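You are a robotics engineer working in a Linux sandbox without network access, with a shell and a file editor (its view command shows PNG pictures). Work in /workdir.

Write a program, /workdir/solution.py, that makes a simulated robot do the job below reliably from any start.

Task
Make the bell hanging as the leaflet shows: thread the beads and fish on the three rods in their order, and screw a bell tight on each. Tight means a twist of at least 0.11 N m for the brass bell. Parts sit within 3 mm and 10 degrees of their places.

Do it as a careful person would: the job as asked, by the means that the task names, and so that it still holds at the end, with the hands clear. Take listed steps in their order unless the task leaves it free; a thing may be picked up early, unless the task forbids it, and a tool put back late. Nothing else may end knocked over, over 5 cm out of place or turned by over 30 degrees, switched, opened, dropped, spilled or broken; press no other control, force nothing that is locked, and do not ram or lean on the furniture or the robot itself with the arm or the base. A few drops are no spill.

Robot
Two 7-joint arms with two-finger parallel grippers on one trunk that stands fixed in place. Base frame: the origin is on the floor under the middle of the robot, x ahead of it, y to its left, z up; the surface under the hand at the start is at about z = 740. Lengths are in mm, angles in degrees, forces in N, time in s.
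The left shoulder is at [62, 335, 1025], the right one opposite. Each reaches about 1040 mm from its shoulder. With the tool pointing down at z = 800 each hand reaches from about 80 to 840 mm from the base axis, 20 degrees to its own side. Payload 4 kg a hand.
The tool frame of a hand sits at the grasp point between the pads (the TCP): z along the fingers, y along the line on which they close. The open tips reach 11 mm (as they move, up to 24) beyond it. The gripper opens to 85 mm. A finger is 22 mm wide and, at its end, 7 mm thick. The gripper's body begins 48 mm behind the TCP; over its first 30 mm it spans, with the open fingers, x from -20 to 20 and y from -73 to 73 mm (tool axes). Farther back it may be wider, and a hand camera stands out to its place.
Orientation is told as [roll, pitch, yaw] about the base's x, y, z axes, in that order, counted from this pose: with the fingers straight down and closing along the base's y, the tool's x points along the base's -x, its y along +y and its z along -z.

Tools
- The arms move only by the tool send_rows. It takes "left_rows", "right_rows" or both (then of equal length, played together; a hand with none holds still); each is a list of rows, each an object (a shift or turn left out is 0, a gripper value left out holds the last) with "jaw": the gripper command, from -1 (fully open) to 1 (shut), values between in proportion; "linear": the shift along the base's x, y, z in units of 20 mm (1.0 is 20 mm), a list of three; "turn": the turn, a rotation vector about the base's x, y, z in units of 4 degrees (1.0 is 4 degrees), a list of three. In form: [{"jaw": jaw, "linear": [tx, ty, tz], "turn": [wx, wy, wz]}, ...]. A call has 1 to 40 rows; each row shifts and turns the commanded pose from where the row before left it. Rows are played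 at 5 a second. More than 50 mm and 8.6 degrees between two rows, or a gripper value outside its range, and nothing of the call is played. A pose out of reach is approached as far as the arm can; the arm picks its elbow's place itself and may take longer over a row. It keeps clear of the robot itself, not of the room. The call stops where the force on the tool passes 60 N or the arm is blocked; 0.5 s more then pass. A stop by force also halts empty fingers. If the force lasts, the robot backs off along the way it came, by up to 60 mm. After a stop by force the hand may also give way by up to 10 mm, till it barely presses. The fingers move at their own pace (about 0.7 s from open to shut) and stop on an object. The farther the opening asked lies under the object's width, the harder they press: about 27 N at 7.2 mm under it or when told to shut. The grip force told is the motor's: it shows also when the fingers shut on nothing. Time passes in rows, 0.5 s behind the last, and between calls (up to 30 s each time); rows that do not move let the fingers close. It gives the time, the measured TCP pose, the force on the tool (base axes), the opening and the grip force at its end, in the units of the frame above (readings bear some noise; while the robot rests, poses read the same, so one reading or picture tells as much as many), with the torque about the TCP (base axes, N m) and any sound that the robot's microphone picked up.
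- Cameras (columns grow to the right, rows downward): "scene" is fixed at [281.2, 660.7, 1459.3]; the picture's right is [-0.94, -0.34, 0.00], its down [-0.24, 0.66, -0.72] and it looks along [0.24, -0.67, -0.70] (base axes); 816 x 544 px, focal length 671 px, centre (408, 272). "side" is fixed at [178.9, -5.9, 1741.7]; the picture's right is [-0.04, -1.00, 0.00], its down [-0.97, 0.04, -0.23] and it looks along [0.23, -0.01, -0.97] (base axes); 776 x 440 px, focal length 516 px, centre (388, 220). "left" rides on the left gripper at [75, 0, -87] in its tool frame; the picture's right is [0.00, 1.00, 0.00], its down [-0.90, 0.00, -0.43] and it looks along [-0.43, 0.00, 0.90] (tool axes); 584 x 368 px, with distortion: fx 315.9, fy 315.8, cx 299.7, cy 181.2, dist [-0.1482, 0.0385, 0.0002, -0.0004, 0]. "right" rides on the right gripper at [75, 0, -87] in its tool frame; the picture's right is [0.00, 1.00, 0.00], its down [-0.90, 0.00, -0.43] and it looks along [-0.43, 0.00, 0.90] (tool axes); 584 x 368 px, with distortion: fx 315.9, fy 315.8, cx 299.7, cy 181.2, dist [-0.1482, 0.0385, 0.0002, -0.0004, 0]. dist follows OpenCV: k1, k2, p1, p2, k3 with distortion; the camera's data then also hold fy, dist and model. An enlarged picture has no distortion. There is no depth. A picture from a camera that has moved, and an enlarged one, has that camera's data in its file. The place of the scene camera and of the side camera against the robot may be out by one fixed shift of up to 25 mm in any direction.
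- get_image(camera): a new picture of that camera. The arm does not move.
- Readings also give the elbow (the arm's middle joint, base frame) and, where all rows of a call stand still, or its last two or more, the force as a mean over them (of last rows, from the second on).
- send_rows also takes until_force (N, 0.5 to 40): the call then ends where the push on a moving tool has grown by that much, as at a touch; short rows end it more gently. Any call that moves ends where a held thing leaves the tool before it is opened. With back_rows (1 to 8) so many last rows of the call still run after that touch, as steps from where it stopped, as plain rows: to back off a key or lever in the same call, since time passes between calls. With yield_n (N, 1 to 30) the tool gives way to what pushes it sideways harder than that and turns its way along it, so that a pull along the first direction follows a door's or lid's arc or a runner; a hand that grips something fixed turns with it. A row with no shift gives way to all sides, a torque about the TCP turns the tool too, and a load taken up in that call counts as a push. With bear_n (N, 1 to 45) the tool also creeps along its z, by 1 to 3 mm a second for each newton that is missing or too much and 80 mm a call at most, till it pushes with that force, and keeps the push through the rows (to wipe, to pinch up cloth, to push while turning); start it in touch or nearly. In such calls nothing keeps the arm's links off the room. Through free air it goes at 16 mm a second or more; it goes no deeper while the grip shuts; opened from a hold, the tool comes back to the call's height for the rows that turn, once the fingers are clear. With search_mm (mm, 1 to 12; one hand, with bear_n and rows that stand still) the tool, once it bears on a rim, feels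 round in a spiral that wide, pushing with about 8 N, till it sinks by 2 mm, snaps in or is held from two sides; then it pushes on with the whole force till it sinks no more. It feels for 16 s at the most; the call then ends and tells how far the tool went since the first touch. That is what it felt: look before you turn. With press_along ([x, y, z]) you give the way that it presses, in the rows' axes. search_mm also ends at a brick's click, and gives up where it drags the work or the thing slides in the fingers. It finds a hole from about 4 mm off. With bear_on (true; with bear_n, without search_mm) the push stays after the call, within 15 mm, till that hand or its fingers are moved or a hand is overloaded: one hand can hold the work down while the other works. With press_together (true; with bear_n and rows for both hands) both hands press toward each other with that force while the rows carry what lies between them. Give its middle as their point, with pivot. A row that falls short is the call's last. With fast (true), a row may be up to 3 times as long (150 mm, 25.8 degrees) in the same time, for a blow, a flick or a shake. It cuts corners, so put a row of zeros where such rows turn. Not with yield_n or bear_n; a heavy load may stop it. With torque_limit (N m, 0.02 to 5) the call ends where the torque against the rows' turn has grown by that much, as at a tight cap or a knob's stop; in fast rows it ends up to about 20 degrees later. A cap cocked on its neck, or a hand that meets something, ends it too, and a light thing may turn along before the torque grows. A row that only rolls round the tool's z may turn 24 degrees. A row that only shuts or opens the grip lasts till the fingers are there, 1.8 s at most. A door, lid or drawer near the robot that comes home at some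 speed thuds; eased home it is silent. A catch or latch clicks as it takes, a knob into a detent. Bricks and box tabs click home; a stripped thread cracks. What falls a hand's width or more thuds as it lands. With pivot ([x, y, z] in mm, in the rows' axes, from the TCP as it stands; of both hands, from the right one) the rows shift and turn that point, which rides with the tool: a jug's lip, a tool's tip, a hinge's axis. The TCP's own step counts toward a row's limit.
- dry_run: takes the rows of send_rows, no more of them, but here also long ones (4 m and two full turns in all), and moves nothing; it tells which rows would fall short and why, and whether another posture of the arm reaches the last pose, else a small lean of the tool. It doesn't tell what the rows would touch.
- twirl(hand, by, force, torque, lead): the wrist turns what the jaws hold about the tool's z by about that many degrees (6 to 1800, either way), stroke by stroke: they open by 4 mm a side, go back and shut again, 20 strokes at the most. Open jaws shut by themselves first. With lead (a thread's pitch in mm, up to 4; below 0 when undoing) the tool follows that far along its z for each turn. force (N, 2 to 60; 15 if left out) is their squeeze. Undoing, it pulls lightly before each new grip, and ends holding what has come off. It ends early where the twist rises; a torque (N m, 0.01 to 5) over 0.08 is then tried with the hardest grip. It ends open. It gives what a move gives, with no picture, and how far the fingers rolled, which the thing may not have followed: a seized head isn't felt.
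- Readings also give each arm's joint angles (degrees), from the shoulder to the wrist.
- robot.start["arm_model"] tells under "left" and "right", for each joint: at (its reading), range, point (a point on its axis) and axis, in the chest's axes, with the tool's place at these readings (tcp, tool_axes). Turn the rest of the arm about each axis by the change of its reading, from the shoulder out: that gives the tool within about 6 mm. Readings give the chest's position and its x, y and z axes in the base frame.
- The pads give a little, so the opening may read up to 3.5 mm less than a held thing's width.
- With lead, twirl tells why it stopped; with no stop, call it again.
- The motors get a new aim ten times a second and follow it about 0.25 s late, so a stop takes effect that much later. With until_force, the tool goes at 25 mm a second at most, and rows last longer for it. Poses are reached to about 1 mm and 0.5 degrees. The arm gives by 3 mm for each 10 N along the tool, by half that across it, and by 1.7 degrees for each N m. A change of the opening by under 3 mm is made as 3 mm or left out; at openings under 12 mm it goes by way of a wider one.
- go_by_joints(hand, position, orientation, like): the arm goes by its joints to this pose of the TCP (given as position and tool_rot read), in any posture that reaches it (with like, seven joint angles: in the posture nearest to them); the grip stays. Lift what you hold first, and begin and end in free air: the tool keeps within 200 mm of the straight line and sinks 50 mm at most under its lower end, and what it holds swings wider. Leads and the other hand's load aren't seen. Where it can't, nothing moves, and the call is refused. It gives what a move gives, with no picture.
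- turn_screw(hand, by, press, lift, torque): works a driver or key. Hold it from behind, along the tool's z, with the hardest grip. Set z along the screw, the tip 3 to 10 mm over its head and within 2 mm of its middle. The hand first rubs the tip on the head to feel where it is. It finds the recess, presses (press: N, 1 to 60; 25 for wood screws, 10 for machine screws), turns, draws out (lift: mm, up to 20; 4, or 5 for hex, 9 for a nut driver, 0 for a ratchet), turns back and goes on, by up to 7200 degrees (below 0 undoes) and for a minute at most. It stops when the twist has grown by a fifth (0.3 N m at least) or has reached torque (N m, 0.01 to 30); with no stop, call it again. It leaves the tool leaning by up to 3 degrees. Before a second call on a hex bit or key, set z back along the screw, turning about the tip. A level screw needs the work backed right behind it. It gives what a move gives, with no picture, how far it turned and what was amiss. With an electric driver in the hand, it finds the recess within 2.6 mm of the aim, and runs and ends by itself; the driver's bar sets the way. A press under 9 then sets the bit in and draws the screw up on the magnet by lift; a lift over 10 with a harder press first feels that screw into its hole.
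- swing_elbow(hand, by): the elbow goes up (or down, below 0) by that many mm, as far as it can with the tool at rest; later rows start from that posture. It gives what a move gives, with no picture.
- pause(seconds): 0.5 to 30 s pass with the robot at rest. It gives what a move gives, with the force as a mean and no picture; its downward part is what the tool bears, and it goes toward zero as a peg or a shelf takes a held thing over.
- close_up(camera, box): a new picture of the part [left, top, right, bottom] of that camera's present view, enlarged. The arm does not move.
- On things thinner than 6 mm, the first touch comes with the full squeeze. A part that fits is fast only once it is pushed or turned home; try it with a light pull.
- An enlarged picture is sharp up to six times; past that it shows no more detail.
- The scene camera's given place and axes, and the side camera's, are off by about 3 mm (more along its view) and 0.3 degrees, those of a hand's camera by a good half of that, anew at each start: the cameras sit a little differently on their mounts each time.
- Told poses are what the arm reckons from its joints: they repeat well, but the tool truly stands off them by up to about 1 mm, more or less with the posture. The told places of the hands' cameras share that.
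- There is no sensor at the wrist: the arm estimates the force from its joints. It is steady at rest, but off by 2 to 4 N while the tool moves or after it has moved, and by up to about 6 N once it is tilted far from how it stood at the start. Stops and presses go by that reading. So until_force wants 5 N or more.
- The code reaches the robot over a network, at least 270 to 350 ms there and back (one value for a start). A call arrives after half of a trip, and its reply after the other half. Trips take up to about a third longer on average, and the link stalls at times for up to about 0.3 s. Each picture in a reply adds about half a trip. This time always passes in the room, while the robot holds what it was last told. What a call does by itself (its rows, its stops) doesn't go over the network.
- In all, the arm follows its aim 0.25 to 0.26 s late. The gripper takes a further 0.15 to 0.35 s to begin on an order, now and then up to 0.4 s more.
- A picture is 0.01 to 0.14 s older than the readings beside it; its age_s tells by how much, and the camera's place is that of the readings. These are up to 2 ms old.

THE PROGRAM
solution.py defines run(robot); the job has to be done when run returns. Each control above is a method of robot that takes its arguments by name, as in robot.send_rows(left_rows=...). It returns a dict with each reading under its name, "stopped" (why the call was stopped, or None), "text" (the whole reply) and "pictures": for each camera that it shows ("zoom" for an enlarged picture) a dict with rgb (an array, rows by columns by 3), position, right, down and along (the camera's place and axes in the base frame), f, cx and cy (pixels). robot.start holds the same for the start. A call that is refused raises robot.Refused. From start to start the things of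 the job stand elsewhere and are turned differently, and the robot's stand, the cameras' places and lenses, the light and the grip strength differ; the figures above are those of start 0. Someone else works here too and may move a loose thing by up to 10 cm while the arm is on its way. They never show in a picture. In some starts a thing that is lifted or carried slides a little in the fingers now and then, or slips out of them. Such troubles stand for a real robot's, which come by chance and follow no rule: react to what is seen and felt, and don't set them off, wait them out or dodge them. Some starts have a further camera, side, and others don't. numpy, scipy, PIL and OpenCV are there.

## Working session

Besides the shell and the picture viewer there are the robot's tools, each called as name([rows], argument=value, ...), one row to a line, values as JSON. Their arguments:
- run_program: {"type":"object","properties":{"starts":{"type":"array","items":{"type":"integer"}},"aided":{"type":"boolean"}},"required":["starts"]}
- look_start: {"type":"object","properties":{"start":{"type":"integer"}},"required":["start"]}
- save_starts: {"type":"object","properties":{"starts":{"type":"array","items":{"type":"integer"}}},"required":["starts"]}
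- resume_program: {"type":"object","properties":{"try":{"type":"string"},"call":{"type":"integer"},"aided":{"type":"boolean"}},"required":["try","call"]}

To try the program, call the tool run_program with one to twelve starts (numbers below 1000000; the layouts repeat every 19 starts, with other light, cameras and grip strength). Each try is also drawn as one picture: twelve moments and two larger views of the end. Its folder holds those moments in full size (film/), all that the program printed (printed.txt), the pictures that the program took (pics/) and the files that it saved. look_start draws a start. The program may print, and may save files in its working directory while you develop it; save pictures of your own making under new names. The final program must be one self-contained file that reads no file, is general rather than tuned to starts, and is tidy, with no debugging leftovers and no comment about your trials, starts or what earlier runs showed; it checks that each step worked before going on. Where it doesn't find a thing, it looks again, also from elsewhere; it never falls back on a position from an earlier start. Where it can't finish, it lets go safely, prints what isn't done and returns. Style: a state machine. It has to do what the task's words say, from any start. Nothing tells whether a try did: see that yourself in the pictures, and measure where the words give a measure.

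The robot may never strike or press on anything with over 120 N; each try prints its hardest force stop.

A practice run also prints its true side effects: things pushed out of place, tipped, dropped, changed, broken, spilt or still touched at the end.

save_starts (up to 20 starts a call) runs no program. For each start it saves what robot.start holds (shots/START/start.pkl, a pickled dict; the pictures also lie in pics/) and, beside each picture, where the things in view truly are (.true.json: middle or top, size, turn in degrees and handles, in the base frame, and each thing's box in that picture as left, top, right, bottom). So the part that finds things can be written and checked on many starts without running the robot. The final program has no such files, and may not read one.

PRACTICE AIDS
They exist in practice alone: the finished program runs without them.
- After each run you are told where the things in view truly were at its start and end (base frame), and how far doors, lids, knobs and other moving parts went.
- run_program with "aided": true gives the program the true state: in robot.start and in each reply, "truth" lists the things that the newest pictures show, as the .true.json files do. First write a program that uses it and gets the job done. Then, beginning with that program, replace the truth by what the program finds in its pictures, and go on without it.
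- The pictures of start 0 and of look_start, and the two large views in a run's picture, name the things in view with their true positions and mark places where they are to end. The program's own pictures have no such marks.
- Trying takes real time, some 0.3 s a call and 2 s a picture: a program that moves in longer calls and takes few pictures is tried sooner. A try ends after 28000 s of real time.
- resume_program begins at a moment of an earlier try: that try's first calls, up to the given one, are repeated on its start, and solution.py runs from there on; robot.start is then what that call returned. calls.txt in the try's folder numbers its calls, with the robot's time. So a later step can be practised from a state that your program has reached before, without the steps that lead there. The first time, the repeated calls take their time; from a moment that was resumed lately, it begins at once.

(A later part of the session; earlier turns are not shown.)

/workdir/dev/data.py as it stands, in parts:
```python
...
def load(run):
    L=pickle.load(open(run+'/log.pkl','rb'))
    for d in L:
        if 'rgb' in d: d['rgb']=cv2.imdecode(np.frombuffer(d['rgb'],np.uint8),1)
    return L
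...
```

View /workdir/runs/033_start324/film.png

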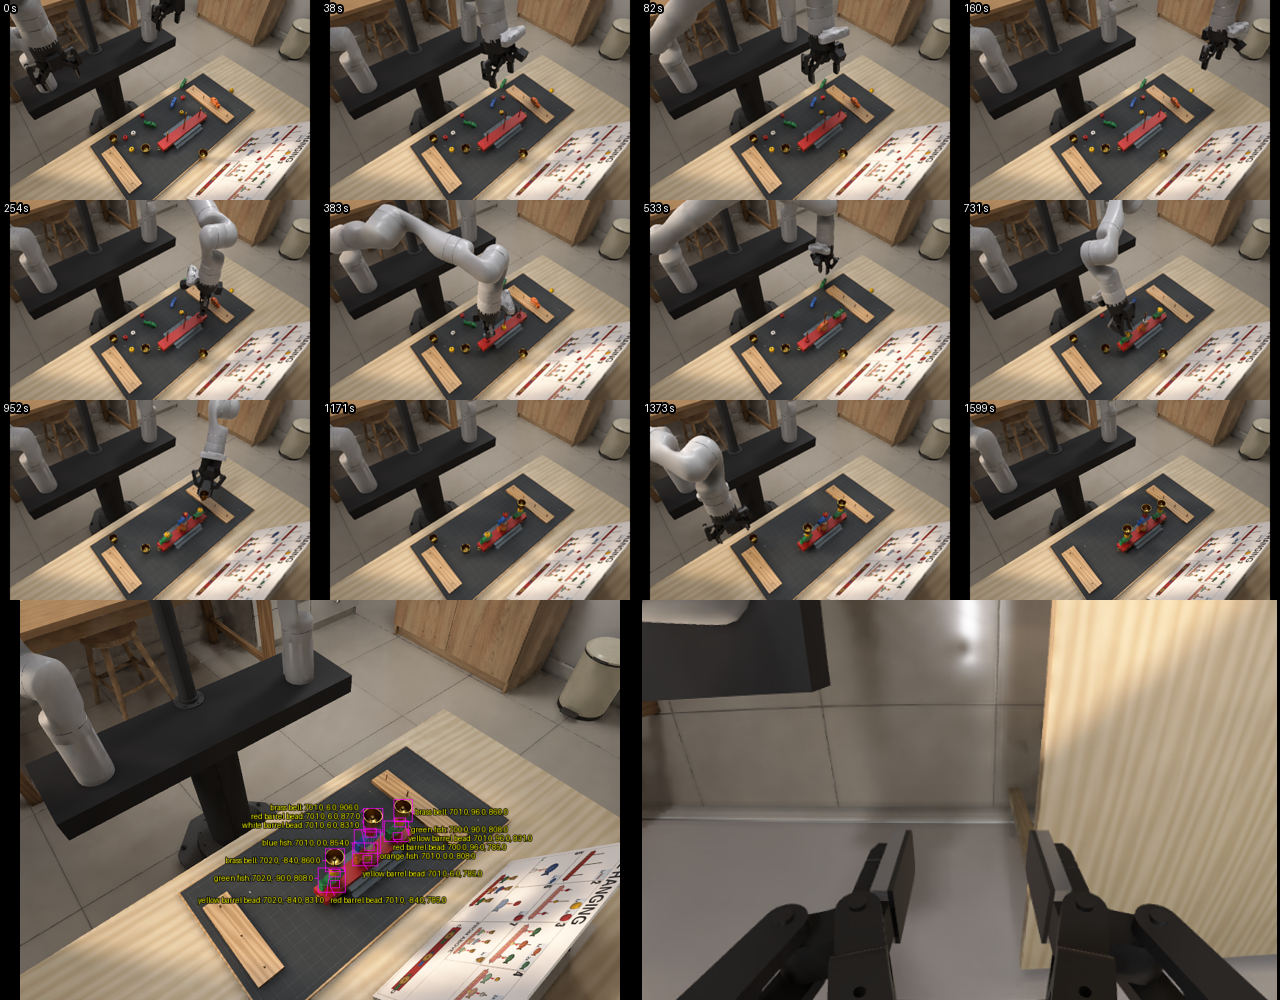

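```bash
cd /workdir; sed -n 175,296p runs/033_start324/log.txt | cut -c1-230; python - <<'P'
import pickle,numpy as np
np.set_printoptions(precision=1,suppress=True)
S=pickle.load(open('runs/033_start324/snaps.pkl','rb'))
last=None
for s in S:
    if s['bench']:
        b=s['bench']['bar'][0]
        if last is None or np.abs(b-last).max()>0.5: print(s['state'],s['n'],len(s['todo']),b, s['bench']['holder'] and s['bench']['holder'][0]); last=b
P
```

```text
    hold v92 gap 14.0 held [-1.5 -0.3 29.6] d [ 0.1 -0.  -0.2] dturn [-0.1  0.2 -0. ] slant 17 sh 0.81 
CHOOSE #419 t=806 ('blue fish', 'middle')
    blue fish [573.5  -6.  763. ] tilt 0 yaw -90 sh 0.00  -> left middle cost 3.0 lean 20 yaw -90 slant 20 w 14+11 cpu 1.0
LOOK #419 t=806 
    blue fish [574.6  -0.6 764.3] tilt 2 yaw -90 sh 0.80  -> left middle cost 3.1 lean 22 yaw -90 slant 20 w 14+11 cpu 4.3
GRASP #427 t=817 
    fit v96 blue fish [574.6  -0.3 763.8] tilt 1 yaw -90 sh 0.96 moved [ 0.   0.3 -0.2] 
AIM #435 t=833 
    hold v98 gap 14.0 held [ 1.2 -0.1 22.7] d [-0.7 -0.1  0.6] dturn [0.2 1.6 0.4] slant 22 sh 0.90 
    rod middle [700.2   8.  893.7] d [-0.1 -0.3 -0.3]
THREAD #439 t=837 
    settle calls 3 err(tool) [ 0.3 -0.2 -0.2] aim [-0.1 -1.  -0.2] turn [ 0.3 -0.1 -0.3]
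    descent ok depth 9.2 lat(tool) [-0.2 -0.1] F [ 0.9 -0.4  1.2]
    descent ok depth 53.2 lat(tool) [-0.3  0.3] F [ 0.7 -0.3  3. ]
CHECK #447 t=853 
    fit v99 blue fish [700.3   2.5 854.8] tilt 0 yaw -90 sh 0.88 moved [0.1 0.  0.3] 
NEXT #451 t=858 
CHOOSE #451 t=858 ('red bead', 'middle')
    red bead [523.6 -74.  757.3] tilt 5 yaw 4 sh 0.72  -> left middle cost 1.9 lean 6 yaw -146 slant 10 w 21+11 cpu 2.7
LOOK #451 t=858 
    red bead [523.9 -74.2 758. ] tilt 0 yaw 0 sh 0.85  -> left middle cost 1.4 lean 10 yaw -150 slant 10 w 21+11 cpu 5.9
GRASP #459 t=871 
    fit v103 red bead [523.4 -74.4 757.8] tilt 0 yaw 0 sh 0.90 moved [-0.5 -0.2 -0.1] 
AIM #467 t=889 
    hold v105 gap 20.0 held [-0.8 -0.1 19.2] d [-0.8 -0.1 -0.4] dturn [-0.2  0.8 -0. ] slant 9 sh 0.76 
    rod middle [699.6   8.4 894.1] d [-0.6  0.2  0.1]
THREAD #471 t=893 
    settle calls 3 err(tool) [ 0.2  0.7 -0.1] aim [-0.9  0.3 -1.4] turn [ 0.1 -0.1 -0.4]
    descent ok depth 9.7 lat(tool) [-0.1  0. ] F [1.8 0.  1.8]
    descent ok depth 24.6 lat(tool) [-0.3  0.1] F [ 1.8 -0.4  2.5]
CHECK #479 t=906 
    fit v106 red bead [699.4   8.2 878.1] tilt 0 yaw -88 sh 0.74 moved [-1.2  0.3  0.6] 
NEXT #483 t=910 
CHOOSE #483 t=910 ('bell', 'left')
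    bell [826.6 -12.1 769.3] tilt 5 yaw 1 sh 0.61  -> left left cost 3.9 lean 25 yaw 152 slant 30 w 33+11 cpu 5.6
LOOK #483 t=910 
    bell [827.9 -11.2 770.1] tilt 1 yaw -1 sh 0.69  -> left left cost 3.7 lean 29 yaw 134 slant 30 w 33+11 cpu 7.1
GRASP #491 t=926 
    fit v110 bell [828.  -11.2 769.3] tilt 1 yaw -1 sh 0.95 moved [ 0.2  0.1 -0.8] 
AIM #499 t=945 
    hold v112 gap 33.2 held [-4.6 -0.  22.2] d [-0.1 -0.  -0.3] dturn [-0.1 -1.5  0.1] slant 31 sh 0.80 
    rod left [699.1  98.3 848.1] d [-2.2  0.4  0.1]
    !! aim -> SET_DOWN
SET_DOWN #503 t=950 
    hold v113 gap 33.2 held [-4.3  0.  22.1] d [ 0.2  0.  -0. ] dturn [-0.1  0.6  0. ] slant 31 sh 0.82 
CHOOSE #509 t=962 ('bell', 'left')
    bell [573.5  -0.2 768.5] tilt 0 yaw -30 sh 0.00  -> left left cost 0.4 lean 0 yaw 105 slant 0 w 33+11 cpu 0.6
LOOK #509 t=962 
    bell [574.1  -1.7 769.4] tilt 2 yaw 3 sh 0.81  -> left left cost 0.3 lean 2 yaw 108 slant 0 w 33+11 cpu 2.6
GRASP #519 t=983 
    fit v117 bell [574.2  -1.7 769.4] tilt 0 yaw 4 sh 0.94 moved [0.  0.1 0. ] 
AIM #527 t=997 
    hold v119 gap 32.8 held [-0.4  0.  24.4] d [-0.4  0.   0.7] dturn [ 0.1 -1.2 -0.1] slant 1 sh 0.92 
    rod left [699.5  98.7 848.2] d [0.1 0.5 0.2]
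THREAD #531 t=1001 
    settle calls 3 err(tool) [ 0.   0.1 -1.1] aim [-0.4  1.   0. ] turn [ 0.4  0.  -0.3]
    descent ok depth 3.7 lat(tool) [0.2 0.2] F [ 1.9 -0.6  4.1]
CHECK #538 t=1012 
    fit v120 bell [699.4  98.7 864.5] tilt 0 yaw -89 sh 0.95 moved [ 0.1 -0.6  1.5] 
TIGHTEN #542 t=1016 
    settle calls 1 err(tool) [ 0.   0.4 -0.5] aim [0. 0. 0.] turn [ 0.1 -0.  -0.1]
    stop twirl #580 the twist at the wrist rose to the torque asked for [699.2  99.2 878.7] [ -0.1  -0.5 160.1] 10.2 [ 2.1 -0.6  0. ] {'fingers rolled': 234.0, 'strokes': 4} 
INSPECT #582 t=1149 
    fit v122 green fish [699.   93.6 809. ] tilt 0 yaw -91 sh 0.63 moved [0.1 0.6 0.5] 
    fit v123 bell [698.9  98.7 860.9] tilt 0 yaw -92 sh 0.78 moved [-0.1 -0.1  0.9] 
    fit v124 orange fish [699.1   2.7 809. ] tilt 0 yaw -90 sh 0.63 moved [ 0.  -0.3  0.5] 
    fit v125 blue fish [699.5   2.8 854.7] tilt 1 yaw -91 sh 0.67 moved [ 0.5 -0.2  0.2] 
    fit v126 green fish [699.7 -87.4 808.6] tilt 1 yaw -89 sh 0.65 moved [ 0.4 -0.4  0.2] 
NEXT #591 t=1158 
CHOOSE #591 t=1158 ('bell', 'right')
    bell [ 672.3 -166.6  767.6] tilt 2 yaw 4 sh 0.76  -> right right cost 1.8 lean 2 yaw -86 slant 0 w 33+11 cpu 1.1
LOOK #591 t=1158 
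    bell [ 671.8 -166.9  768.4] tilt 1 yaw 4 sh 0.78  -> right right cost 0.7 lean 1 yaw -86 slant 0 w 33+11 cpu 2.9
GRASP #601 t=1181 
    fit v130 bell [ 671.7 -166.8  768.5] tilt 1 yaw 4 sh 0.79 moved [-0.   0.1  0.1] 
AIM #609 t=1195 
    hold v132 gap 32.8 held [ 1.7 -0.1 21.5] d [ 1.7 -0.1 -2.2] dturn [ 0.1 -2.   0. ] slant 2 sh 0.70 
    rod right [700.5 -81.4 848.2] d [ 1.3 -0.2  0.2]
THREAD #613 t=1199 
    settle calls 3 err(tool) [ 0.3 -1.1  0.3] aim [ 1.5  0.3 -0.8] turn [-0.1 -0.4 -0.3]
    descent ok depth 4.1 lat(tool) [ 0.4 -0.5] F [-0.8  0.1  6. ]
CHECK #620 t=1210 
    fit v133 bell [699.8 -81.6 864. ] tilt 0 yaw -91 sh 0.90 moved [-0.1  0.4  1. ] 
TIGHTEN #624 t=1214 
    settle calls 2 err(tool) [-0.1 -0.   1. ] aim [ 0.7  0.6 -0.8] turn [ 0.2 -0.2 -0.1]
    stop twirl #663 the twist at the wrist rose to the torque asked for [699.9 -81.9 877.9] [   0.3   -0.3 -159.3] -10.3 [-0.2 -2.4  0.7] {'fingers rolled': 233.0, 'strokes': 4} 
INSPECT #667 t=1350 
    fit v135 green fish [699.3  94.  808.4] tilt 0 yaw -91 sh 0.62 moved [-0.1  0.5 -0.1] 
    fit v136 bell [699.3  99.3 860. ] tilt 0 yaw -95 sh 0.76 moved [-0.3  0.  -0.9] 
    fit v137 orange fish [699.1   3.4 808.5] tilt 0 yaw -90 sh 0.61 moved [-0.1 -0.1  0. ] 
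    fit v138 blue fish [699.9   3.5 853.9] tilt 1 yaw -90 sh 0.67 moved [ 0.7  0.  -0.6] 
    fit v139 green fish [699.2 -86.9 808.4] tilt 1 yaw -90 sh 0.63 moved [ 0.3 -0.4 -0. ] 
    fit v140 bell [699.  -80.8 859.9] tilt 0 yaw -86 sh 0.74 moved [ 0.1 -0.1 -0.1] 
NEXT #677 t=1359 
CHOOSE #677 t=1359 ('bell', 'middle')
    bell [ 553.8 -239.5  766.6] tilt 2 yaw 9 sh 0.62  -> right middle cost 2.5 lean 18 yaw -7 slant 20 w 33+11 cpu 3.6
LOOK #677 t=1359 
    bell [ 553.8 -239.2  768.4] tilt 1 yaw -7 sh 0.74  -> right middle cost 2.5 lean 10 yaw -52 slant 10 w 33+11 cpu 6.1
GRASP #685 t=1377 
    fit v144 bell [ 553.8 -238.8  768.4] tilt 0 yaw -7 sh 0.79 moved [0.  0.4 0. ] 
AIM #693 t=1397 
    hold v146 gap 33.2 held [-0.8 -0.1 23.4] d [ 0.8 -0.1 -0.1] dturn [-0.1  0.7 -0.1] slant 9 sh 0.83 
    rod middle [699.4   9.6 894.3] d [0.2 0.3 0.3]
THREAD #697 t=1402 
    settle calls 1 err(tool) [-0.2  0.3 -0.1] aim [0. 0. 0.] turn [ 0.  0. -0.]
    descent ok depth 4.6 lat(tool) [-0.  0.] F [-0.2 -0.6  3. ]
CHECK #702 t=1411 
    fit v147 bell [699.6   9.6 909.8] tilt 1 yaw -90 sh 0.89 moved [-0.1  0.1  0.8] 
TIGHTEN #706 t=1415 
    settle calls 2 err(tool) [-0.4  0.1  1.1] aim [ 0.4 -0.2 -0.5] turn [-0.1  0.2  0.1]
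    stop twirl #754 the twist at the wrist rose to the torque asked for [694.3  14.6 929.3] [ -0.3   4.8 148.2] 12.0 [ 1.  -0.1  0.8] {'fingers rolled': 233.0, 'strokes': 4} 
INSPECT #758 t=1579 
    fit v149 green fish [700.3  90.8 809.2] tilt 0 yaw -90 sh 0.63 moved [0.1 0.3 0.7] 
    fit v150 bell [700.1  95.9 861. ] tilt 0 yaw -96 sh 0.77 moved [-0.1 -0.3  1. ] 
    fit v151 orange fish [700.4   0.3 808.8] tilt 0 yaw -90 sh 0.62 moved [-0.2 -0.2  0.4] 
    fit v152 blue fish [700.9   0.2 854.6] tilt 1 yaw -90 sh 0.64 moved [ 0.3 -0.3  0.2] 
    fit v153 bell [700.5   5.7 906.7] tilt 0 yaw -92 sh 0.77 moved [-0.  -0.5  0.7] 
    fit v154 green fish [701.2 -90.1 808.6] tilt 1 yaw -90 sh 0.64 moved [ 0.3 -0.5  0.2] 
    fit v155 bell [700.7 -84.1 860.5] tilt 0 yaw -87 sh 0.79 moved [-0.1 -0.3  0.5] 
NEXT #769 t=1588 
FINISH #769 t=1588 
END 1599.1
calibrate 9 14 [700.5  10.8 777. ] [700.5  10.8 769. ]
survey 44 14 [699.5  10.1 777. ] [700.5  10.8 769. ]
thread 97 14 [700.6  10.8 777. ] [699.5  10.1 769. ]
next 109 14 [699.9  10.8 777. ] [699.5  10.1 769. ]
next 141 13 [699.4  10.7 777. ] [699.5  10.1 769. ]
thread 164 12 [700.1  10.5 777. ] [699.5  10.1 769. ]
next 176 12 [700.1  10.  777. ] [699.5  10.1 769. ]
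thread 199 11 [699.5  10.9 777. ] [699.5  10.1 769. ]
next 211 11 [699.3  10.  777. ] [699.5  10.1 769. ]
thread 267 9 [699.8   9.4 777. ] [699.5  10.1 769. ]
next 278 9 [699.9   7.9 777. ] [699.5  10.1 769. ]
thread 298 8 [699.6   8.6 777. ] [699.5  10.1 769. ]
thread 329 7 [699.6   9.2 777. ] [699.5  10.1 769. ]
next 341 7 [699.8   8.6 777. ] [699.5  10.1 769. ]
thread 363 6 [699.2   8.9 777. ] [699.5  10.1 769. ]
next 377 6 [700.1   8.7 777. ] [699.5  10.1 769. ]
next 451 5 [700.2   8.2 777. ] [699.5  10.1 769. ]
thread 471 4 [699.6   8.5 777. ] [699.5  10.1 769. ]
next 483 4 [700.6   7.9 777. ] [699.5  10.1 769. ]
set_down 503 3 [699.2   8.3 777. ] [699.5  10.1 769. ]
thread 531 3 [699.5   8.8 777. ] [699.5  10.1 769. ]
thread 613 2 [700.3   8.5 777. ] [699.5  10.1 769. ]
tighten 624 2 [700.    7.9 777. ] [699.5  10.1 769. ]
inspect 667 2 [699.5  10.1 777. ] [699.5  10.1 769. ]
next 677 2 [699.2   9.2 777. ] [699.5  10.1 769. ]
tighten 706 1 [699.7   9.5 777. ] [699.5  10.1 769. ]
inspect 758 1 [699.5  10.1 777. ] [699.5  10.1 769. ]
next 769 1 [700.5   6.2 777. ] [699.5  10.1 769. ]
```

```bash
cd /workdir; sed -n 150,175p runs/033_start324/log.txt | cut -c1-260; echo; grep -n -B12 -A12 "thread -> AIM" runs/033_start312/log.txt | cut -c1-230 | head -50; echo;  grep -n -B9 -A9 "thread -> AIM" runs/033_start310/log.txt | cut -c1-230 | head -50
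```

```text
    fit v82 yellow bead [701.  -81.5 831.8] tilt 0 yaw -91 sh 0.76 moved [-0.2 -0.2  0.3] 
NEXT #377 t=736 
CHOOSE #377 t=736 ('blue fish', 'middle')
    blue fish [563.2  77.5 764.7] tilt 1 yaw 118 sh 0.77  -> left middle cost 3.9 lean 19 yaw 118 slant 20 w 14+11 cpu 1.0
LOOK #377 t=736 
    blue fish [563.   77.4 764.4] tilt 0 yaw 118 sh 0.72  -> left middle cost 3.6 lean 20 yaw 118 slant 20 w 14+11 cpu 2.4
GRASP #385 t=750 
    fit v86 blue fish [563.5  76.8 764.3] tilt 1 yaw 118 sh 0.93 moved [ 0.5 -0.6 -0.1] 
AIM #393 t=763 
    hold v88 gap 14.0 held [ 1.7  0.1 23.9] d [-0.2  0.1  1.8] dturn [-0.6  0.9  0.3] slant 21 sh 0.93 
    rod middle [700.3   8.3 893.6] d [ 0.2 -0.4 -0.4]
THREAD #397 t=771 
    settle calls 2 err(tool) [-0.1  0.4 -0.8] aim [-0.1 -0.3  0.3] turn [-0.1 -0.   0.3]
    descent STOP depth 1.2 lat(tool) [0.4 0.3] F [-1.2  1.3  8.2]
    hold v89 gap 14.0 held [ 1.7  0.1 24. ] d [-0.  0.  0.] dturn [-0.1 -0.   0.1] slant 21 sh 0.93 
    !! thread -> AIM
AIM #405 t=784 
    EXC Blocked fell short
RECOVER #408 t=788 
    !! recover -> AIM
AIM #409 t=790 
    hold v91 gap 14.0 held [-1.6 -0.3 29.8] d [-3.2 -0.4  5.8] dturn [-0.5 -4.  -0. ] slant 17 sh 0.68 
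    rod middle [700.2   7.9 893.6] d [-0.1 -0.9 -0.4]
    !! aim -> SET_DOWN
SET_DOWN #413 t=793 
    hold v92 gap 14.0 held [-1.5 -0.3 29.6] d [ 0.1 -0.  -0.2] dturn [-0.1  0.2 -0. ] slant 17 sh 0.81 

89-    green fish [285.9 153.1 759. ] tilt 15 yaw -173 sh 0.74  -> right right cost 3.0 lean 15 yaw -173 slant 0 w 14+11 cpu 0.4
90-LOOK #233 t=414 
91-    green fish [286.6 153.1 759.8] tilt 15 yaw -172 sh 0.82  -> right right cost 2.1 lean 15 yaw -173 slant 0 w 14+11 cpu 2.4
92-GRASP #243 t=435 
93-    fit v58 green fish [286.3 153.2 759.7] tilt 15 yaw -172 sh 0.94 moved [-0.3  0.1 -0.1] 
94-AIM #251 t=448 
95-    hold v60 gap 14.1 held [-0.3 -0.1 23.2] d [-2.3 -0.1  0.4] dturn [ 0.7  0.4 -0.1] slant 1 sh 0.87 
96-    rod right [500.3 -80.8 847.9] d [ 0.7 -0.  -0.1]
97-THREAD #256 t=455 
98-    settle calls 2 err(tool) [ 0.2 -0.1  0.1] aim [-0.2  0.4 -0.4] turn [-0.3  0.1  0.1]
99-    descent STOP depth 2.6 lat(tool) [0.1 0.6] F [0.3 0.2 0.3]
100-    hold v61 gap 14.1 held [ 0.3 -0.2 22.4] d [ 0.7 -0.  -0.8] dturn [-0.   0.   0.1] slant 1 sh 0.87 
101:    !! thread -> AIM
102-AIM #262 t=466 
103-    hold v63 gap 14.1 held [-0.7 -0.2 23.6] d [-1.   0.   1.2] dturn [-0.1 -0.1 -0.2] slant 1 sh 0.85 
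104-    rod right [500.  -80.8 847.8] d [-0.2 -0.  -0.2]
105-THREAD #266 t=468 
106-    settle calls 1 err(tool) [ 0.2 -0.3  0.7] aim [0. 0. 0.] turn [ 0.1 -0.1  0.1]
107-    descent STOP depth 3.5 lat(tool) [-0.3  0.4] F [ 0.7  1.9 -1.4]
108-    hold v64 gap 14.1 held [ 0.4 -0.2 22.4] d [ 1.1 -0.  -1.2] dturn [0.2 0.1 0.1] slant 1 sh 0.88 
109:    !! thread -> AIM
110-AIM #271 t=478 
111-    hold v66 gap 14.1 held [ 0.  -0.2 25.7] d [-0.3 -0.   3.3] dturn [-0.2  2.5 -0.1] slant 3 sh 0.87 
112-    rod right [500.2 -80.6 848. ] d [0.2 0.2 0. ]
113-THREAD #275 t=481 
114-    settle calls 2 err(tool) [-0.3  0.1  0.2] aim [-0.6  0.2  0.2] turn [ 0.3 -0.2  0. ]
115-    descent ok depth 7.9 lat(tool) [-0.6 -0.4] F [ 0.6  0.3 -0.8]
116-    descent ok depth 54.2 lat(tool) [-0.3  0.4] F [-0.4  0.5 -1. ]
117-CHECK #282 t=495 
118-    fit v67 green fish [500.4 -87.9 808.5] tilt 0 yaw -90 sh 0.85 moved [0.2 0.  0.1] 
119-NEXT #286 t=499 
120-CHOOSE #286 t=499 ('yellow bead', 'left')
121-    yellow bead [374.6 -16.7 756.4] tilt 0 yaw -1 sh 0.64  -> right left cost 0.1 lean 0 yaw -91 slant 0 w 21+11 cpu 0.4

92-GRASP #244 t=452 
93-    fit v58 green fish [395.3 355.2 763.3] tilt 1 yaw -180 sh 0.94 moved [ 0.2 -0.  -0.1] 
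94-AIM #252 t=465 
95-    hold v60 gap 13.9 held [ 1.7 -0.2 22.3] d [-0.3 -0.2 -0.5] dturn [0.6 0.4 0.1] slant 1 sh 0.89 
96-    rod right [449.9  17.9 848.4] d [0.3 1.  0.4]
97-THREAD #256 t=471 
98-    settle calls 3 err(tool) [-0.7 -0.  -0.9] aim [ 1.  -0.9 -0.5] turn [ 0.1  0.3 -0.1]
99-    descent STOP depth 1.9 lat(tool) [-0.4  0.4] F [1.4 0.6 0.8]
100-    hold v61 gap 13.9 held [ 1.  -0.2 22.9] d [-0.6 -0.   0.6] dturn [ 0.1 -0.4  0.1] slant 1 sh 0.90 
101:    !! thread -> AIM
102-AIM #263 t=482 
103-    hold v63 gap 13.9 held [ 1.6 -0.2 22.4] d [ 0.5  0.  -0.5] dturn [-0.   0.4 -0.1] slant 1 sh 0.88 
104-    rod right [449.8  17.8 848.2] d [-0.1 -0.   0.2]
105-THREAD #267 t=485 
106-    settle calls 1 err(tool) [ 0.  -0.2 -0.2] aim [0. 0. 0.] turn [ 0.3 -0.1 -0.1]
107-    descent ok depth 8.2 lat(tool) [ 0.5 -0.5] F [-0.1 -0.2 -1.1]
108-    descent ok depth 53.0 lat(tool) [ 0.1 -0.2] F [ 0.5 -2.   0.7]
109-CHECK #273 t=498 
110-    fit v64 green fish [449.6  11.3 809. ] tilt 0 yaw -90 sh 0.85 moved [-0.1  0.1  0.5] 
```

```bash
cd /workdir; cat src/p3b_bench.py
```

```text
# ---------------------------------------------------------------- what is known of the table

def levelled(pose, z):
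    return Pose(pose.p, turn(Z, heading(pose.R[:, 0]))).at_height(z)


def over(pose, size, point, margin=1.0):
    """Whether the point lies over the rectangle of that size, or within the margin beside it."""
    return bool(np.all(np.abs(pose.to_local(point)[:2]) < np.array(size) / 2 + margin))


def find_bar(view):
    """The bar's pose from a view of the whole table, or None."""
    plan = Plan((150, -600), (1000, 600), 3.0)
    red = plan.mosaic([view], [colour_maps(view)["red"]], BAR_Z)
    pose, score = plan.best_place(red, rectangle(BAR_SIZE), rectangle(BAR_SIZE, 15), BAR_Z, range(-88, 90, 4))
    pose, found = fit([BAR, *ROD_SHAPES.values()], pose, [view], (10, 10, *FLAT, 4), reach=8, spacing=3)
    return levelled(pose, BAR_Z) if score > 0.5 and found.share() > 0.35 else None


class Bench:
    """The bar, what stands round it, the loose parts, and the parts on the rods."""

    def __init__(self, bar):
        self.bar, self.holder = bar, bar.at_height(HOLDER_Z)
        self.mat, self.leaflet, self.strips = None, None, []
        self.loose, self.stacks = [], {rod: [] for rod in RODS}
        self.plan = Plan(bar.p - [450, 650, 0], bar.p + [450, 650, 0], 1.0)

    def find_fixtures(self, views):
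        """Finds the mat, the peg strips and the leaflet, which the last view faces; tells whether all showed."""
        self.holder = self.bar.at_height(HOLDER_Z)
        beside_bar = self.bar.at_height(MAT_Z).to_base(rectangle((220, 420)))
        maps = [colour_maps(view, beside_bar) for view in views]
        plan = Plan(self.bar.p - [400, 520, 0], self.bar.p + [400, 520, 0], 3.0)
        yaw, scores = heading(self.bar.R[:, 0]), []

        def mosaic(colour, z):
            return plan.mosaic(views, [m[colour] for m in maps], z)

        def find_plate(likeness, size, z, yaws):
            pose, score = plan.best_place(likeness, rectangle(size), rectangle(size, 15), z, yaws)
            scores.append(score)
            pose = fit([plate(size)], pose, views, (5, 5, *FLAT, 3), reach=6, spacing=4)[0]
            return levelled(pose, z)

        self.mat = find_plate(mosaic("dark", MAT_Z), MAT_SIZE, MAT_Z, yaw + np.arange(-10, 11, 2))
        wood = mosaic("wood", STRIP_Z)
        wood[~plan.footprint(self.mat.to_base(rectangle(MAT_SIZE, -6)))] = -1
        self.strips = []
        for size, _, _ in STRIPS:
            self.strips.append(find_plate(wood, size, STRIP_Z, range(-88, 90, 4)))
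            wood[plan.footprint(self.strips[-1].to_base(rectangle(size, 10)))] = -1
        lean = turn(Y, LEAFLET_LEAN - 90)
        z = LEAFLET_Z + (lean @ DRAWING_PLACE)[2]
        ink = plan.mosaic(views[-1:], [np.max([maps[-1][paint] for paint in PAINT_HUES], axis=0)], z)
        ink[self.mat.to_local(plan.places(z))[..., 0] < MAT_SIZE[0] / 2 + 20] = 0
        drawing, _ = plan.best_place(ink, rectangle(DRAWING_SIZE), rectangle(DRAWING_SIZE, 15), z,
                                     yaw + np.arange(-30, 31, 2))
        sheet = fit([plate(DRAWING_SIZE)], Pose(drawing.p, drawing.R @ lean), views, (8, 8, *FLAT, 3),
                    drawing.R, reach=6, spacing=4)[0] @ Pose(-DRAWING_PLACE)
        self.leaflet, found = fit([LEAFLET], sheet, views, (5, 5, 2, 0.01, 3, 2), drawing.R, reach=6, spacing=5)
        return min(*scores, found.share()) > 0.35

    def levels_at(self, view, uv):
        """The heights at which a loose part that shows at this pixel may lie; it may have fallen on the work."""
        floors = [(self.bar, BAR_SIZE), (self.holder, HOLDER_SIZE),
                  *((pose, size) for pose, (size, _, _) in zip(self.strips, STRIPS)),
                  (self.mat, np.add(MAT_SIZE, 2 * MAT_RIM))]
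        floor = next((pose.p[2] for pose, size in floors if over(pose, size, view.on_level(uv, pose.p[2] + 10))),
                     TABLE_Z)
        top = max((part.pose.p[2] + part.shape.half_height for part in self.threaded()), default=0)
        return [floor] + [z for z in np.arange(BAR_Z + 15, min(top, BAR_Z + 60), 14)
                          if over(self.bar, BAR_SIZE, view.on_level(uv, z + 10))]

    def rod_tip(self, rod):
        y, length = RODS[rod]
        return self.bar.to_base([0, y, length])

    def seat(self, rod, shape, place=None):
        """Where a part belongs at this place on the rod (else on top), with a fish's head to the left."""
        height = sum(2 * part.shape.half_height for part in self.stacks[rod][:place]) + shape.half_height
        return self.bar @ Pose(np.array([0, RODS[rod][0], height]), turn(Z, -90))

    def threaded(self):
        return [part for stack in self.stacks.values() for part in stack]

    def skews(self):
        """For each fish on the rods, the topmost first: its rod, its place there, and how far it is turned."""
        return [(rod, place, wrap(heading(part.pose.R[:, 0]) - heading(self.bar.R[:, 0]) + 90))
                for rod, stack in self.stacks.items() for place, part in reversed(list(enumerate(stack)))
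                if part.shape is FISH]

    def move_bar(self, bar):
        for part in self.threaded():
            part.pose = bar @ self.bar.inverse() @ part.pose
        self.bar = bar

    def bare_rod(self, rod):
        """What stands out of the rod over its parts."""
        filled = sum(2 * part.shape.half_height for part in self.stacks[rod])
        return rod_shape(*RODS[rod], min(filled, RODS[rod][1] - 2))

    def sight_bar(self, view, rods):
        """Where the bar is by this view of it and of these rods with their parts; it may have been nudged."""
        def fitted(x, y, yaw):
            start = self.bar @ Pose(np.array([x, y, 0.0]), turn(Z, yaw))
            return fit([BAR, *work], start, [view], (3, 3, 0.5, 0.2, 0.2, 1.5), reach=4)

        work, onto_bar = [], self.bar.inverse()
        for rod in rods:
            pieces = [(onto_bar @ part.pose).to_base(piece) for part in self.stacks[rod] for piece in part.shape.pieces]
            work.append(Shape("work", self.bare_rod(rod).pieces + pieces))
        tries = [fitted(0, 0, 0)]
        if match(work, tries[0][0], [view], 0.6).share() < 0.35:
            tries += [fitted(*offset) for offset in product((-7, 0, 7), (-14, -7, 0, 7, 14), (-4, 0, 4))]
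        return max(tries, key=lambda attempt: attempt[1].merit())[0]

    def sight_tip(self, rod, view):
        """Where the rod's tip is by this close view, or None if it isn't near its place. The bar follows it."""
        bar, found = fit([self.bare_rod(rod)], self.sight_bar(view, [rod]), [view], (0.7, 0.7, 0.3, 0.1, 0.1, 0.1),
                         reach=1.5, spacing=0.5)
        if found.share() < 0.5:
            return None
        self.move_bar(levelled(bar, BAR_Z))
        return bar.to_base([0, *RODS[rod]])

    def sight_part(self, rod, place, view):
        """Measures how far a part on a rod is turned and how high it stands; tells whether it is there."""
        part = self.stacks[rod][place]
        seat = self.seat(rod, part.shape, place)
        seen = part.fitted([view], (0.7, 0.7, 2, 1, 1, 15))
        if part.shape is FISH and seen.share < 0.6:
            turned = (Part(part.kind, seat @ Pose(0 * Z, turn(Z, yaw))) for yaw in range(0, 360, 12))
            seen = max(seen, *(other.fitted([view], (0.7, 0.7, 1, 1, 1, 15)) for other in turned),
                       key=lambda other: other.merit)
        self.read_colours(view)
        if seen.share < 0.35 or seen.cover(view) < 0.33:
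            return False
        height = seen.pose.p[2] if part.shape is BELL else seat.p[2]
        part.pose = levelled(Pose(seat.p, seen.pose.R), height)
        return True

    def solids(self, without):
        """All that stands on the table, but for the leaflet and the given parts, as convex sets of points."""
        yield from (self.bar.to_base(rectangle(size)) for size in (BAR_SIZE, RINGS_SIZE))
        yield self.holder.to_base(rectangle(HOLDER_SIZE))
        yield from (self.bar.to_base(rod.points) for rod in ROD_SHAPES.values())
        if self.mat:
            yield self.mat.to_base(rectangle(MAT_SIZE, MAT_RIM))
        for pose, (size, pegs, height) in zip(self.strips, STRIPS):
            yield pose.to_base(rectangle(size))
            yield from (pose.to_base(ring(2.2, height, 8) + x * X) for x in pegs)
        for part in self.loose + self.threaded():
            if part not in without:
                yield from map(part.pose.to_base, part.shape.pieces)

    def read_colours(self, view):
        """Works out the view's colour maps. Washed-out orange counts only where it cannot be wood."""
        maps = view.maps = colour_maps(view, self.mat.to_base(rectangle(MAT_SIZE)))
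        wooden = ~view.mask(self.mat.to_base(rectangle(MAT_SIZE, -4)))
        for pose, (size, _, _) in zip(self.strips, STRIPS):
            wooden |= view.mask(pose.to_base(block(size, STRIP_Z - MAT_Z)), 4)
        np.maximum(maps["orange"], maps["washed orange"], out=maps["orange"], where=~wooden)

    def hide_work(self, view):
        """Reads the view's colours, without what could pass for a loose part: the work and the leaflet."""
        view.hide(self.leaflet.to_base(LEAFLET.points), 2)
        for size in (BAR_SIZE, RINGS_SIZE):
            view.hide(self.bar.to_base(block(size, 20, 2)), under=BAR_Z)
        for rod in RODS:
            view.hide(self.bar.to_base(self.bare_rod(rod).points), 2)
        for part in self.threaded():
            view.hide(part.points(), 3, under=part.pose.p[2] + 5)
        self.read_colours(view)
        view.maps["white"][view.mask(self.holder.to_base(block(HOLDER_SIZE, 21, 2)))] = 0
        for paint in ("red", "gold", "white"):
            view.maps[paint][view.veil > (0 if paint == "red" else BAR_Z)] = 0
        for part in self.threaded():
            view.maps[part.paint][view.mask(part.points(), 3)] = 0

    def update(self, views):
        """Brings the loose parts in line with new views."""
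        sightings, covers = [], {}
        for view in views:
            self.hide_work(view)
            sightings += [(readings, view) for readings in spot(view, self.levels_at)]
            for part in self.loose:
                if part.seen(view) > 0.6:
                    covers[part] = max(covers.get(part, 0.0), part.cover(view))
        self.loose = [part for part in self.loose if covers.get(part, 1.0) > 0.25]
        sightings.sort(key=lambda sighting: -sighting[0][0].merit)
        while sightings:
            first = sightings[0][0][0]
            eyes = {part: view.camera.p for readings, view in sightings if first.overlaps(readings[0])
                    for part in readings}
            eyes.update({old: eyes[first] for old in self.loose if first.overlaps(old)})
            sightings = [sighting for sighting in sightings if not first.overlaps(sighting[0][0])]
            showing = [view for view in views if first.seen(view) > 0.6]
            part = measure(eyes, showing)
            known = [old for old in self.loose if part.overlaps(old)]
            if len(showing) == 1 and any(old.views > 1 and old.fitted(showing, STILL).merit > 0.8 * part.merit
                                         for old in known):
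                continue
            on_rod = any(np.linalg.norm((part.pose.p - self.rod_tip(rod))[:2]) < 8 for rod in RODS)
            on_table = over(self.mat, MAT_SIZE, part.pose.p, 190) and TABLE_Z < part.pose.p[2] < BAR_Z + 80
            if part.share > 0.38 and on_table and not on_rod:
                part.failures = max((old.failures for old in known), default=0)
                self.loose = [old for old in self.loose if old not in known] + [part]


class Terrain:
    """How high things stand over each place of the table, widened by several margins."""

    FINGER_MARGINS, TRAVEL_MARGIN = (5, 3, 1), 15
    TRAVEL_FLOOR = MAT_Z + 36       # a loose part may have been moved to anywhere

    def __init__(self, bench, without=()):
        self.plan = bench.plan
        heights = np.full(self.plan.size, TABLE_Z, np.float32)
        for points in bench.solids(without):
            np.maximum(heights, points[:, 2].max(), out=heights, where=self.plan.footprint(points))
        if bench.leaflet:
            sheet = bench.leaflet.shifted(3 * bench.leaflet.R[:, 2])
            under = self.plan.footprint(sheet.to_base(rectangle(LEAFLET_SIZE, 6) + LEAFLET_SIZE[0] / 2 * X))
            rise = (sheet.p - self.plan.places(0.0)[under]) @ sheet.R[:, 2] / sheet.R[2, 2]
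            heights[under] = np.maximum(heights[under], rise)
        self.bare = heights
        self.heights = {m: cv2.dilate(heights, cv2.getStructuringElement(cv2.MORPH_ELLIPSE, (2 * m + 1,) * 2))
                        for m in self.FINGER_MARGINS}
        self.heights[self.TRAVEL_MARGIN] = cv2.dilate(np.maximum(heights, self.TRAVEL_FLOOR),
                                                      np.ones((2 * self.TRAVEL_MARGIN + 1,) * 2))

    def clearance(self, points, margin):
        """How far the points could sink before they touch."""
        return float((points[:, 2] - self.heights[margin][self.plan.index(points)]).min())

    def room(self, tool, opening, width):
        """The margin that the fingers keep beside things at this pose; 0 where the hand does not fit."""
        fingers, body = map(tool.to_base, hand_points(opening, width))
        margin = next((m for m in self.FINGER_MARGINS if self.clearance(fingers, m) >= 2), 0)
        return margin if margin and self.clearance(body, 3) >= 3 else 0

    def raised_clear(self, tool, points):
        """The tool pose, raised if its points (tool frame) would come close to anything."""
        return tool.shifted(max(0.0, 8 - self.clearance(tool.to_base(points), 5)) * Z)

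    def free_spots(self, near, count):
        """Bare places on the mat: the roomy ones near that point first."""
        room = cv2.distanceTransform((np.abs(self.bare - MAT_Z) < 1).astype(np.uint8), cv2.DIST_L2, 3)
        places = self.plan.places(MAT_Z)
        worth = np.where(room > 24, np.minimum(room, 70) - 0.1 * np.linalg.norm(places - near, axis=2), -np.inf)
        spots = []
        while len(spots) < count and np.isfinite(worth.max()):
            row, column = np.unravel_index(worth.argmax(), worth.shape)
            spots.append(places[row, column])
            worth[max(row - 40, 0):row + 40, max(column - 40, 0):column + 40] = -np.inf
        return spots
```

```bash
cd /workdir; sed -n 395,416p runs/033_start324/calls.txt | cut -c1-420; ls runs/033_start324; cat dev/show.py | head -40
```

```text
395 771.3 s send_rows
396 771.6 s close_up
397 772.1 s close_up
398 774.4 s send_rows
399 775.4 s send_rows
400 776.4 s send_rows
401 778.8 s send_rows
402 780.3 s send_rows
403 780.6 s close_up
404 782.7 s send_rows
405 784.2 s send_rows
406 784.8 s dry_run
407 787.1 s send_rows
408 788.5 s send_rows
409 790.4 s send_rows
410 791.0 s dry_run
411 793.2 s send_rows
412 793.5 s close_up
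413 794.0 s close_up
414 795.4 s close_up
415 797.7 s dry_run
416 801.0 s send_rows
calls.txt
film
film.png
log.pkl
log.txt
pics
printed.txt
snaps.pkl
solution.py
# show.py run out idx...   draws recorded views with fits
exec(open('/workdir/dev/lab.py').read())
if __name__=='__main__':
    L=load(sys.argv[1]); ims=[]
    for i in sys.argv[3:]:
        raw=i.endswith('r'); d=L[int(i.rstrip('r'))]; v=mkv(d)
        items=[] if raw else [(KINDS[k][0],Pose(p,R)) for k,p,R in d['fits']]
        if d.get('tip') is not None and not raw: items.append((rod_shape(0,8),Pose(d['tip']-8*Z)))
        im=draw(v,items); cv2.putText(im,f"{i} {d['tag']} {d['side']}",(5,15),0,.5,(255,255,0),1); ims.append(im)
    sheet(ims,sys.argv[2],cols=min(3,len(ims)) if len(ims)!=4 else 2)
```

```bash
cd /workdir; python dev/show.py 033_start324 view/a.png 87 88 89 90 91 92; python - <<'P'
import pickle,numpy as np
np.set_printoptions(precision=1,suppress=True,linewidth=200)
S=pickle.load(open('runs/033_start324/snaps.pkl','rb'))
from scipy.spatial.transform import Rotation as R
for s in S:
    if 390<=s['n']<=419:
        a=s['arms'][s['arm']=='right']
        print(s['state'],s['n'],s['arm'],a[0][0],a[2], s['hold'] and (a[0][0]+a[0][1]@s['hold'][1][0]))
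P
```

```text
aim 393 left [569.7  66.6 798.9] [ 19.3  69.  -40.2  48.7  42.9  92.5  11.6] [566.8  71.7 777.5]
thread 397 left [701.8 -20.6 942.6] [  15.2   64.2  -30.6   25.4    9.7   83.9 -117.8] [701.9 -27.2 919.5]
aim 405 left [700.4  15.3 933.2] [  10.1   61.9  -31.2   33.3    8.1   80.2 -114.7] [700.3   8.3 910.2]
recover 408 left [700.6 -19.8 937.3] [  15.1   65.1  -29.8   24.3    8.    84.9 -116.7] [700.3 -26.7 914.3]
aim 409 left [698.8 -19.5 976.8] [  17.2   65.5  -29.1   15.     7.7   93.1 -117. ] [698.5 -26.4 953.8]
set_down 413 left [701.1 -19.9 943.3] [  15.4   65.2  -29.2   22.7    7.1   86.2 -117. ] [700.3 -32.  916.1]
choose 419 left [574.9   9.8 806.1] [   8.1   54.2  -29.9   77.1   10.8   46.7 -122.9] None
look 419 left [574.9   9.8 806.1] [   8.1   54.2  -29.9   77.1   10.8   46.7 -122.9] NoneTraceback (most recent call last):
  File "/workdir/dev/show.py", line 4, in <module>
    L=load(sys.argv[1]); ims=[]
  File "/workdir/dev/data.py", line 3, in load
    L=pickle.load(open(run+'/log.pkl','rb'))
                  ~~~~^^^^^^^^^^^^^^^^^^^^^
FileNotFoundError: [Errno 2] No such file or directory: '033_start324/log.pkl'
```

View /workdir/view/a.png

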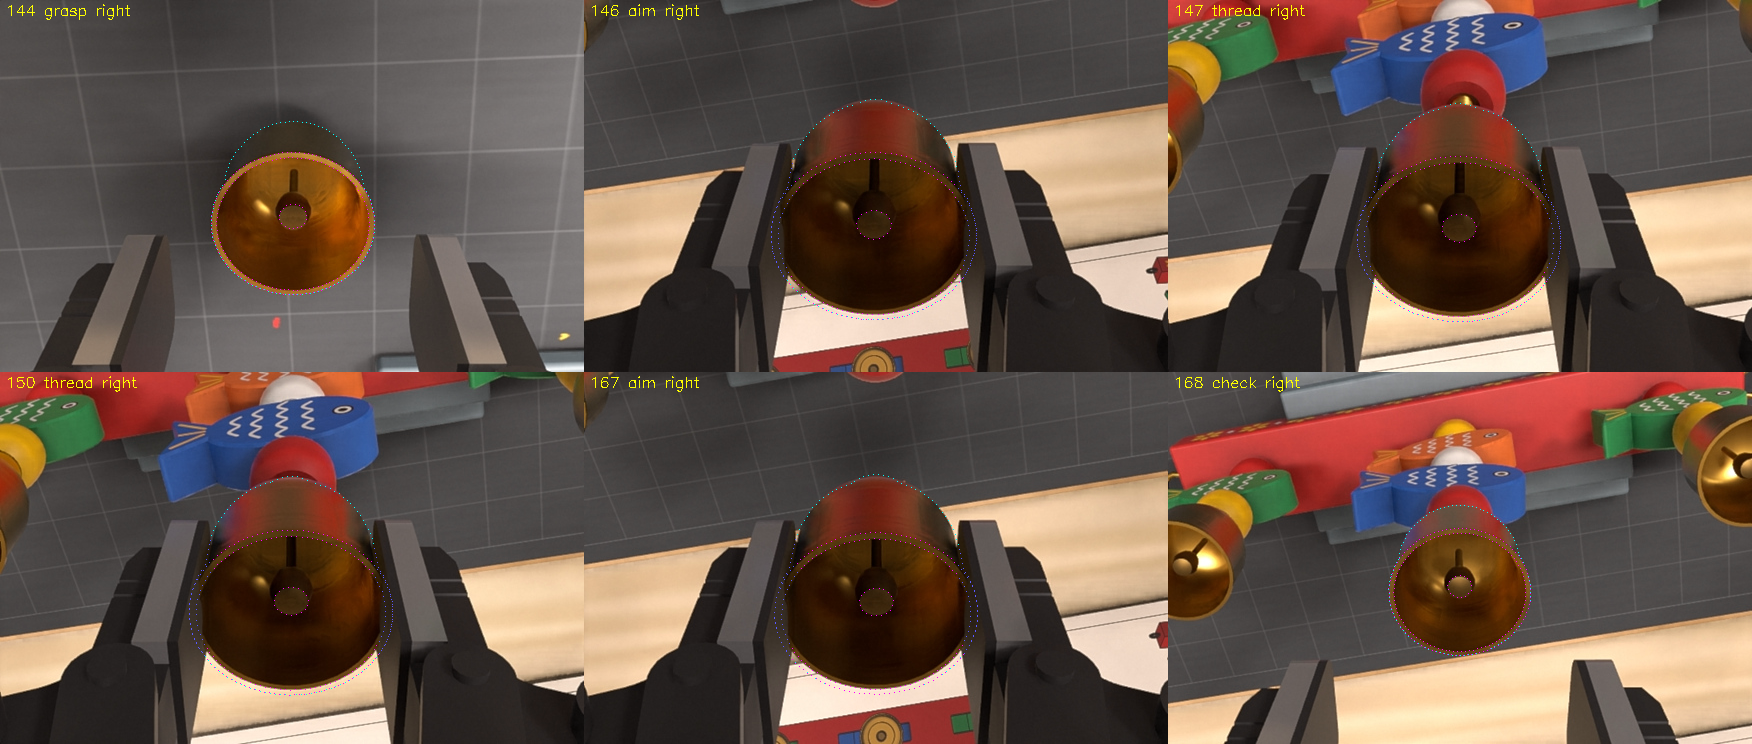

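```bash
cd /workdir; python dev/show.py runs/033_start324 view/a.png 87 88 89 90 91 92
```

```text
(no output)
```

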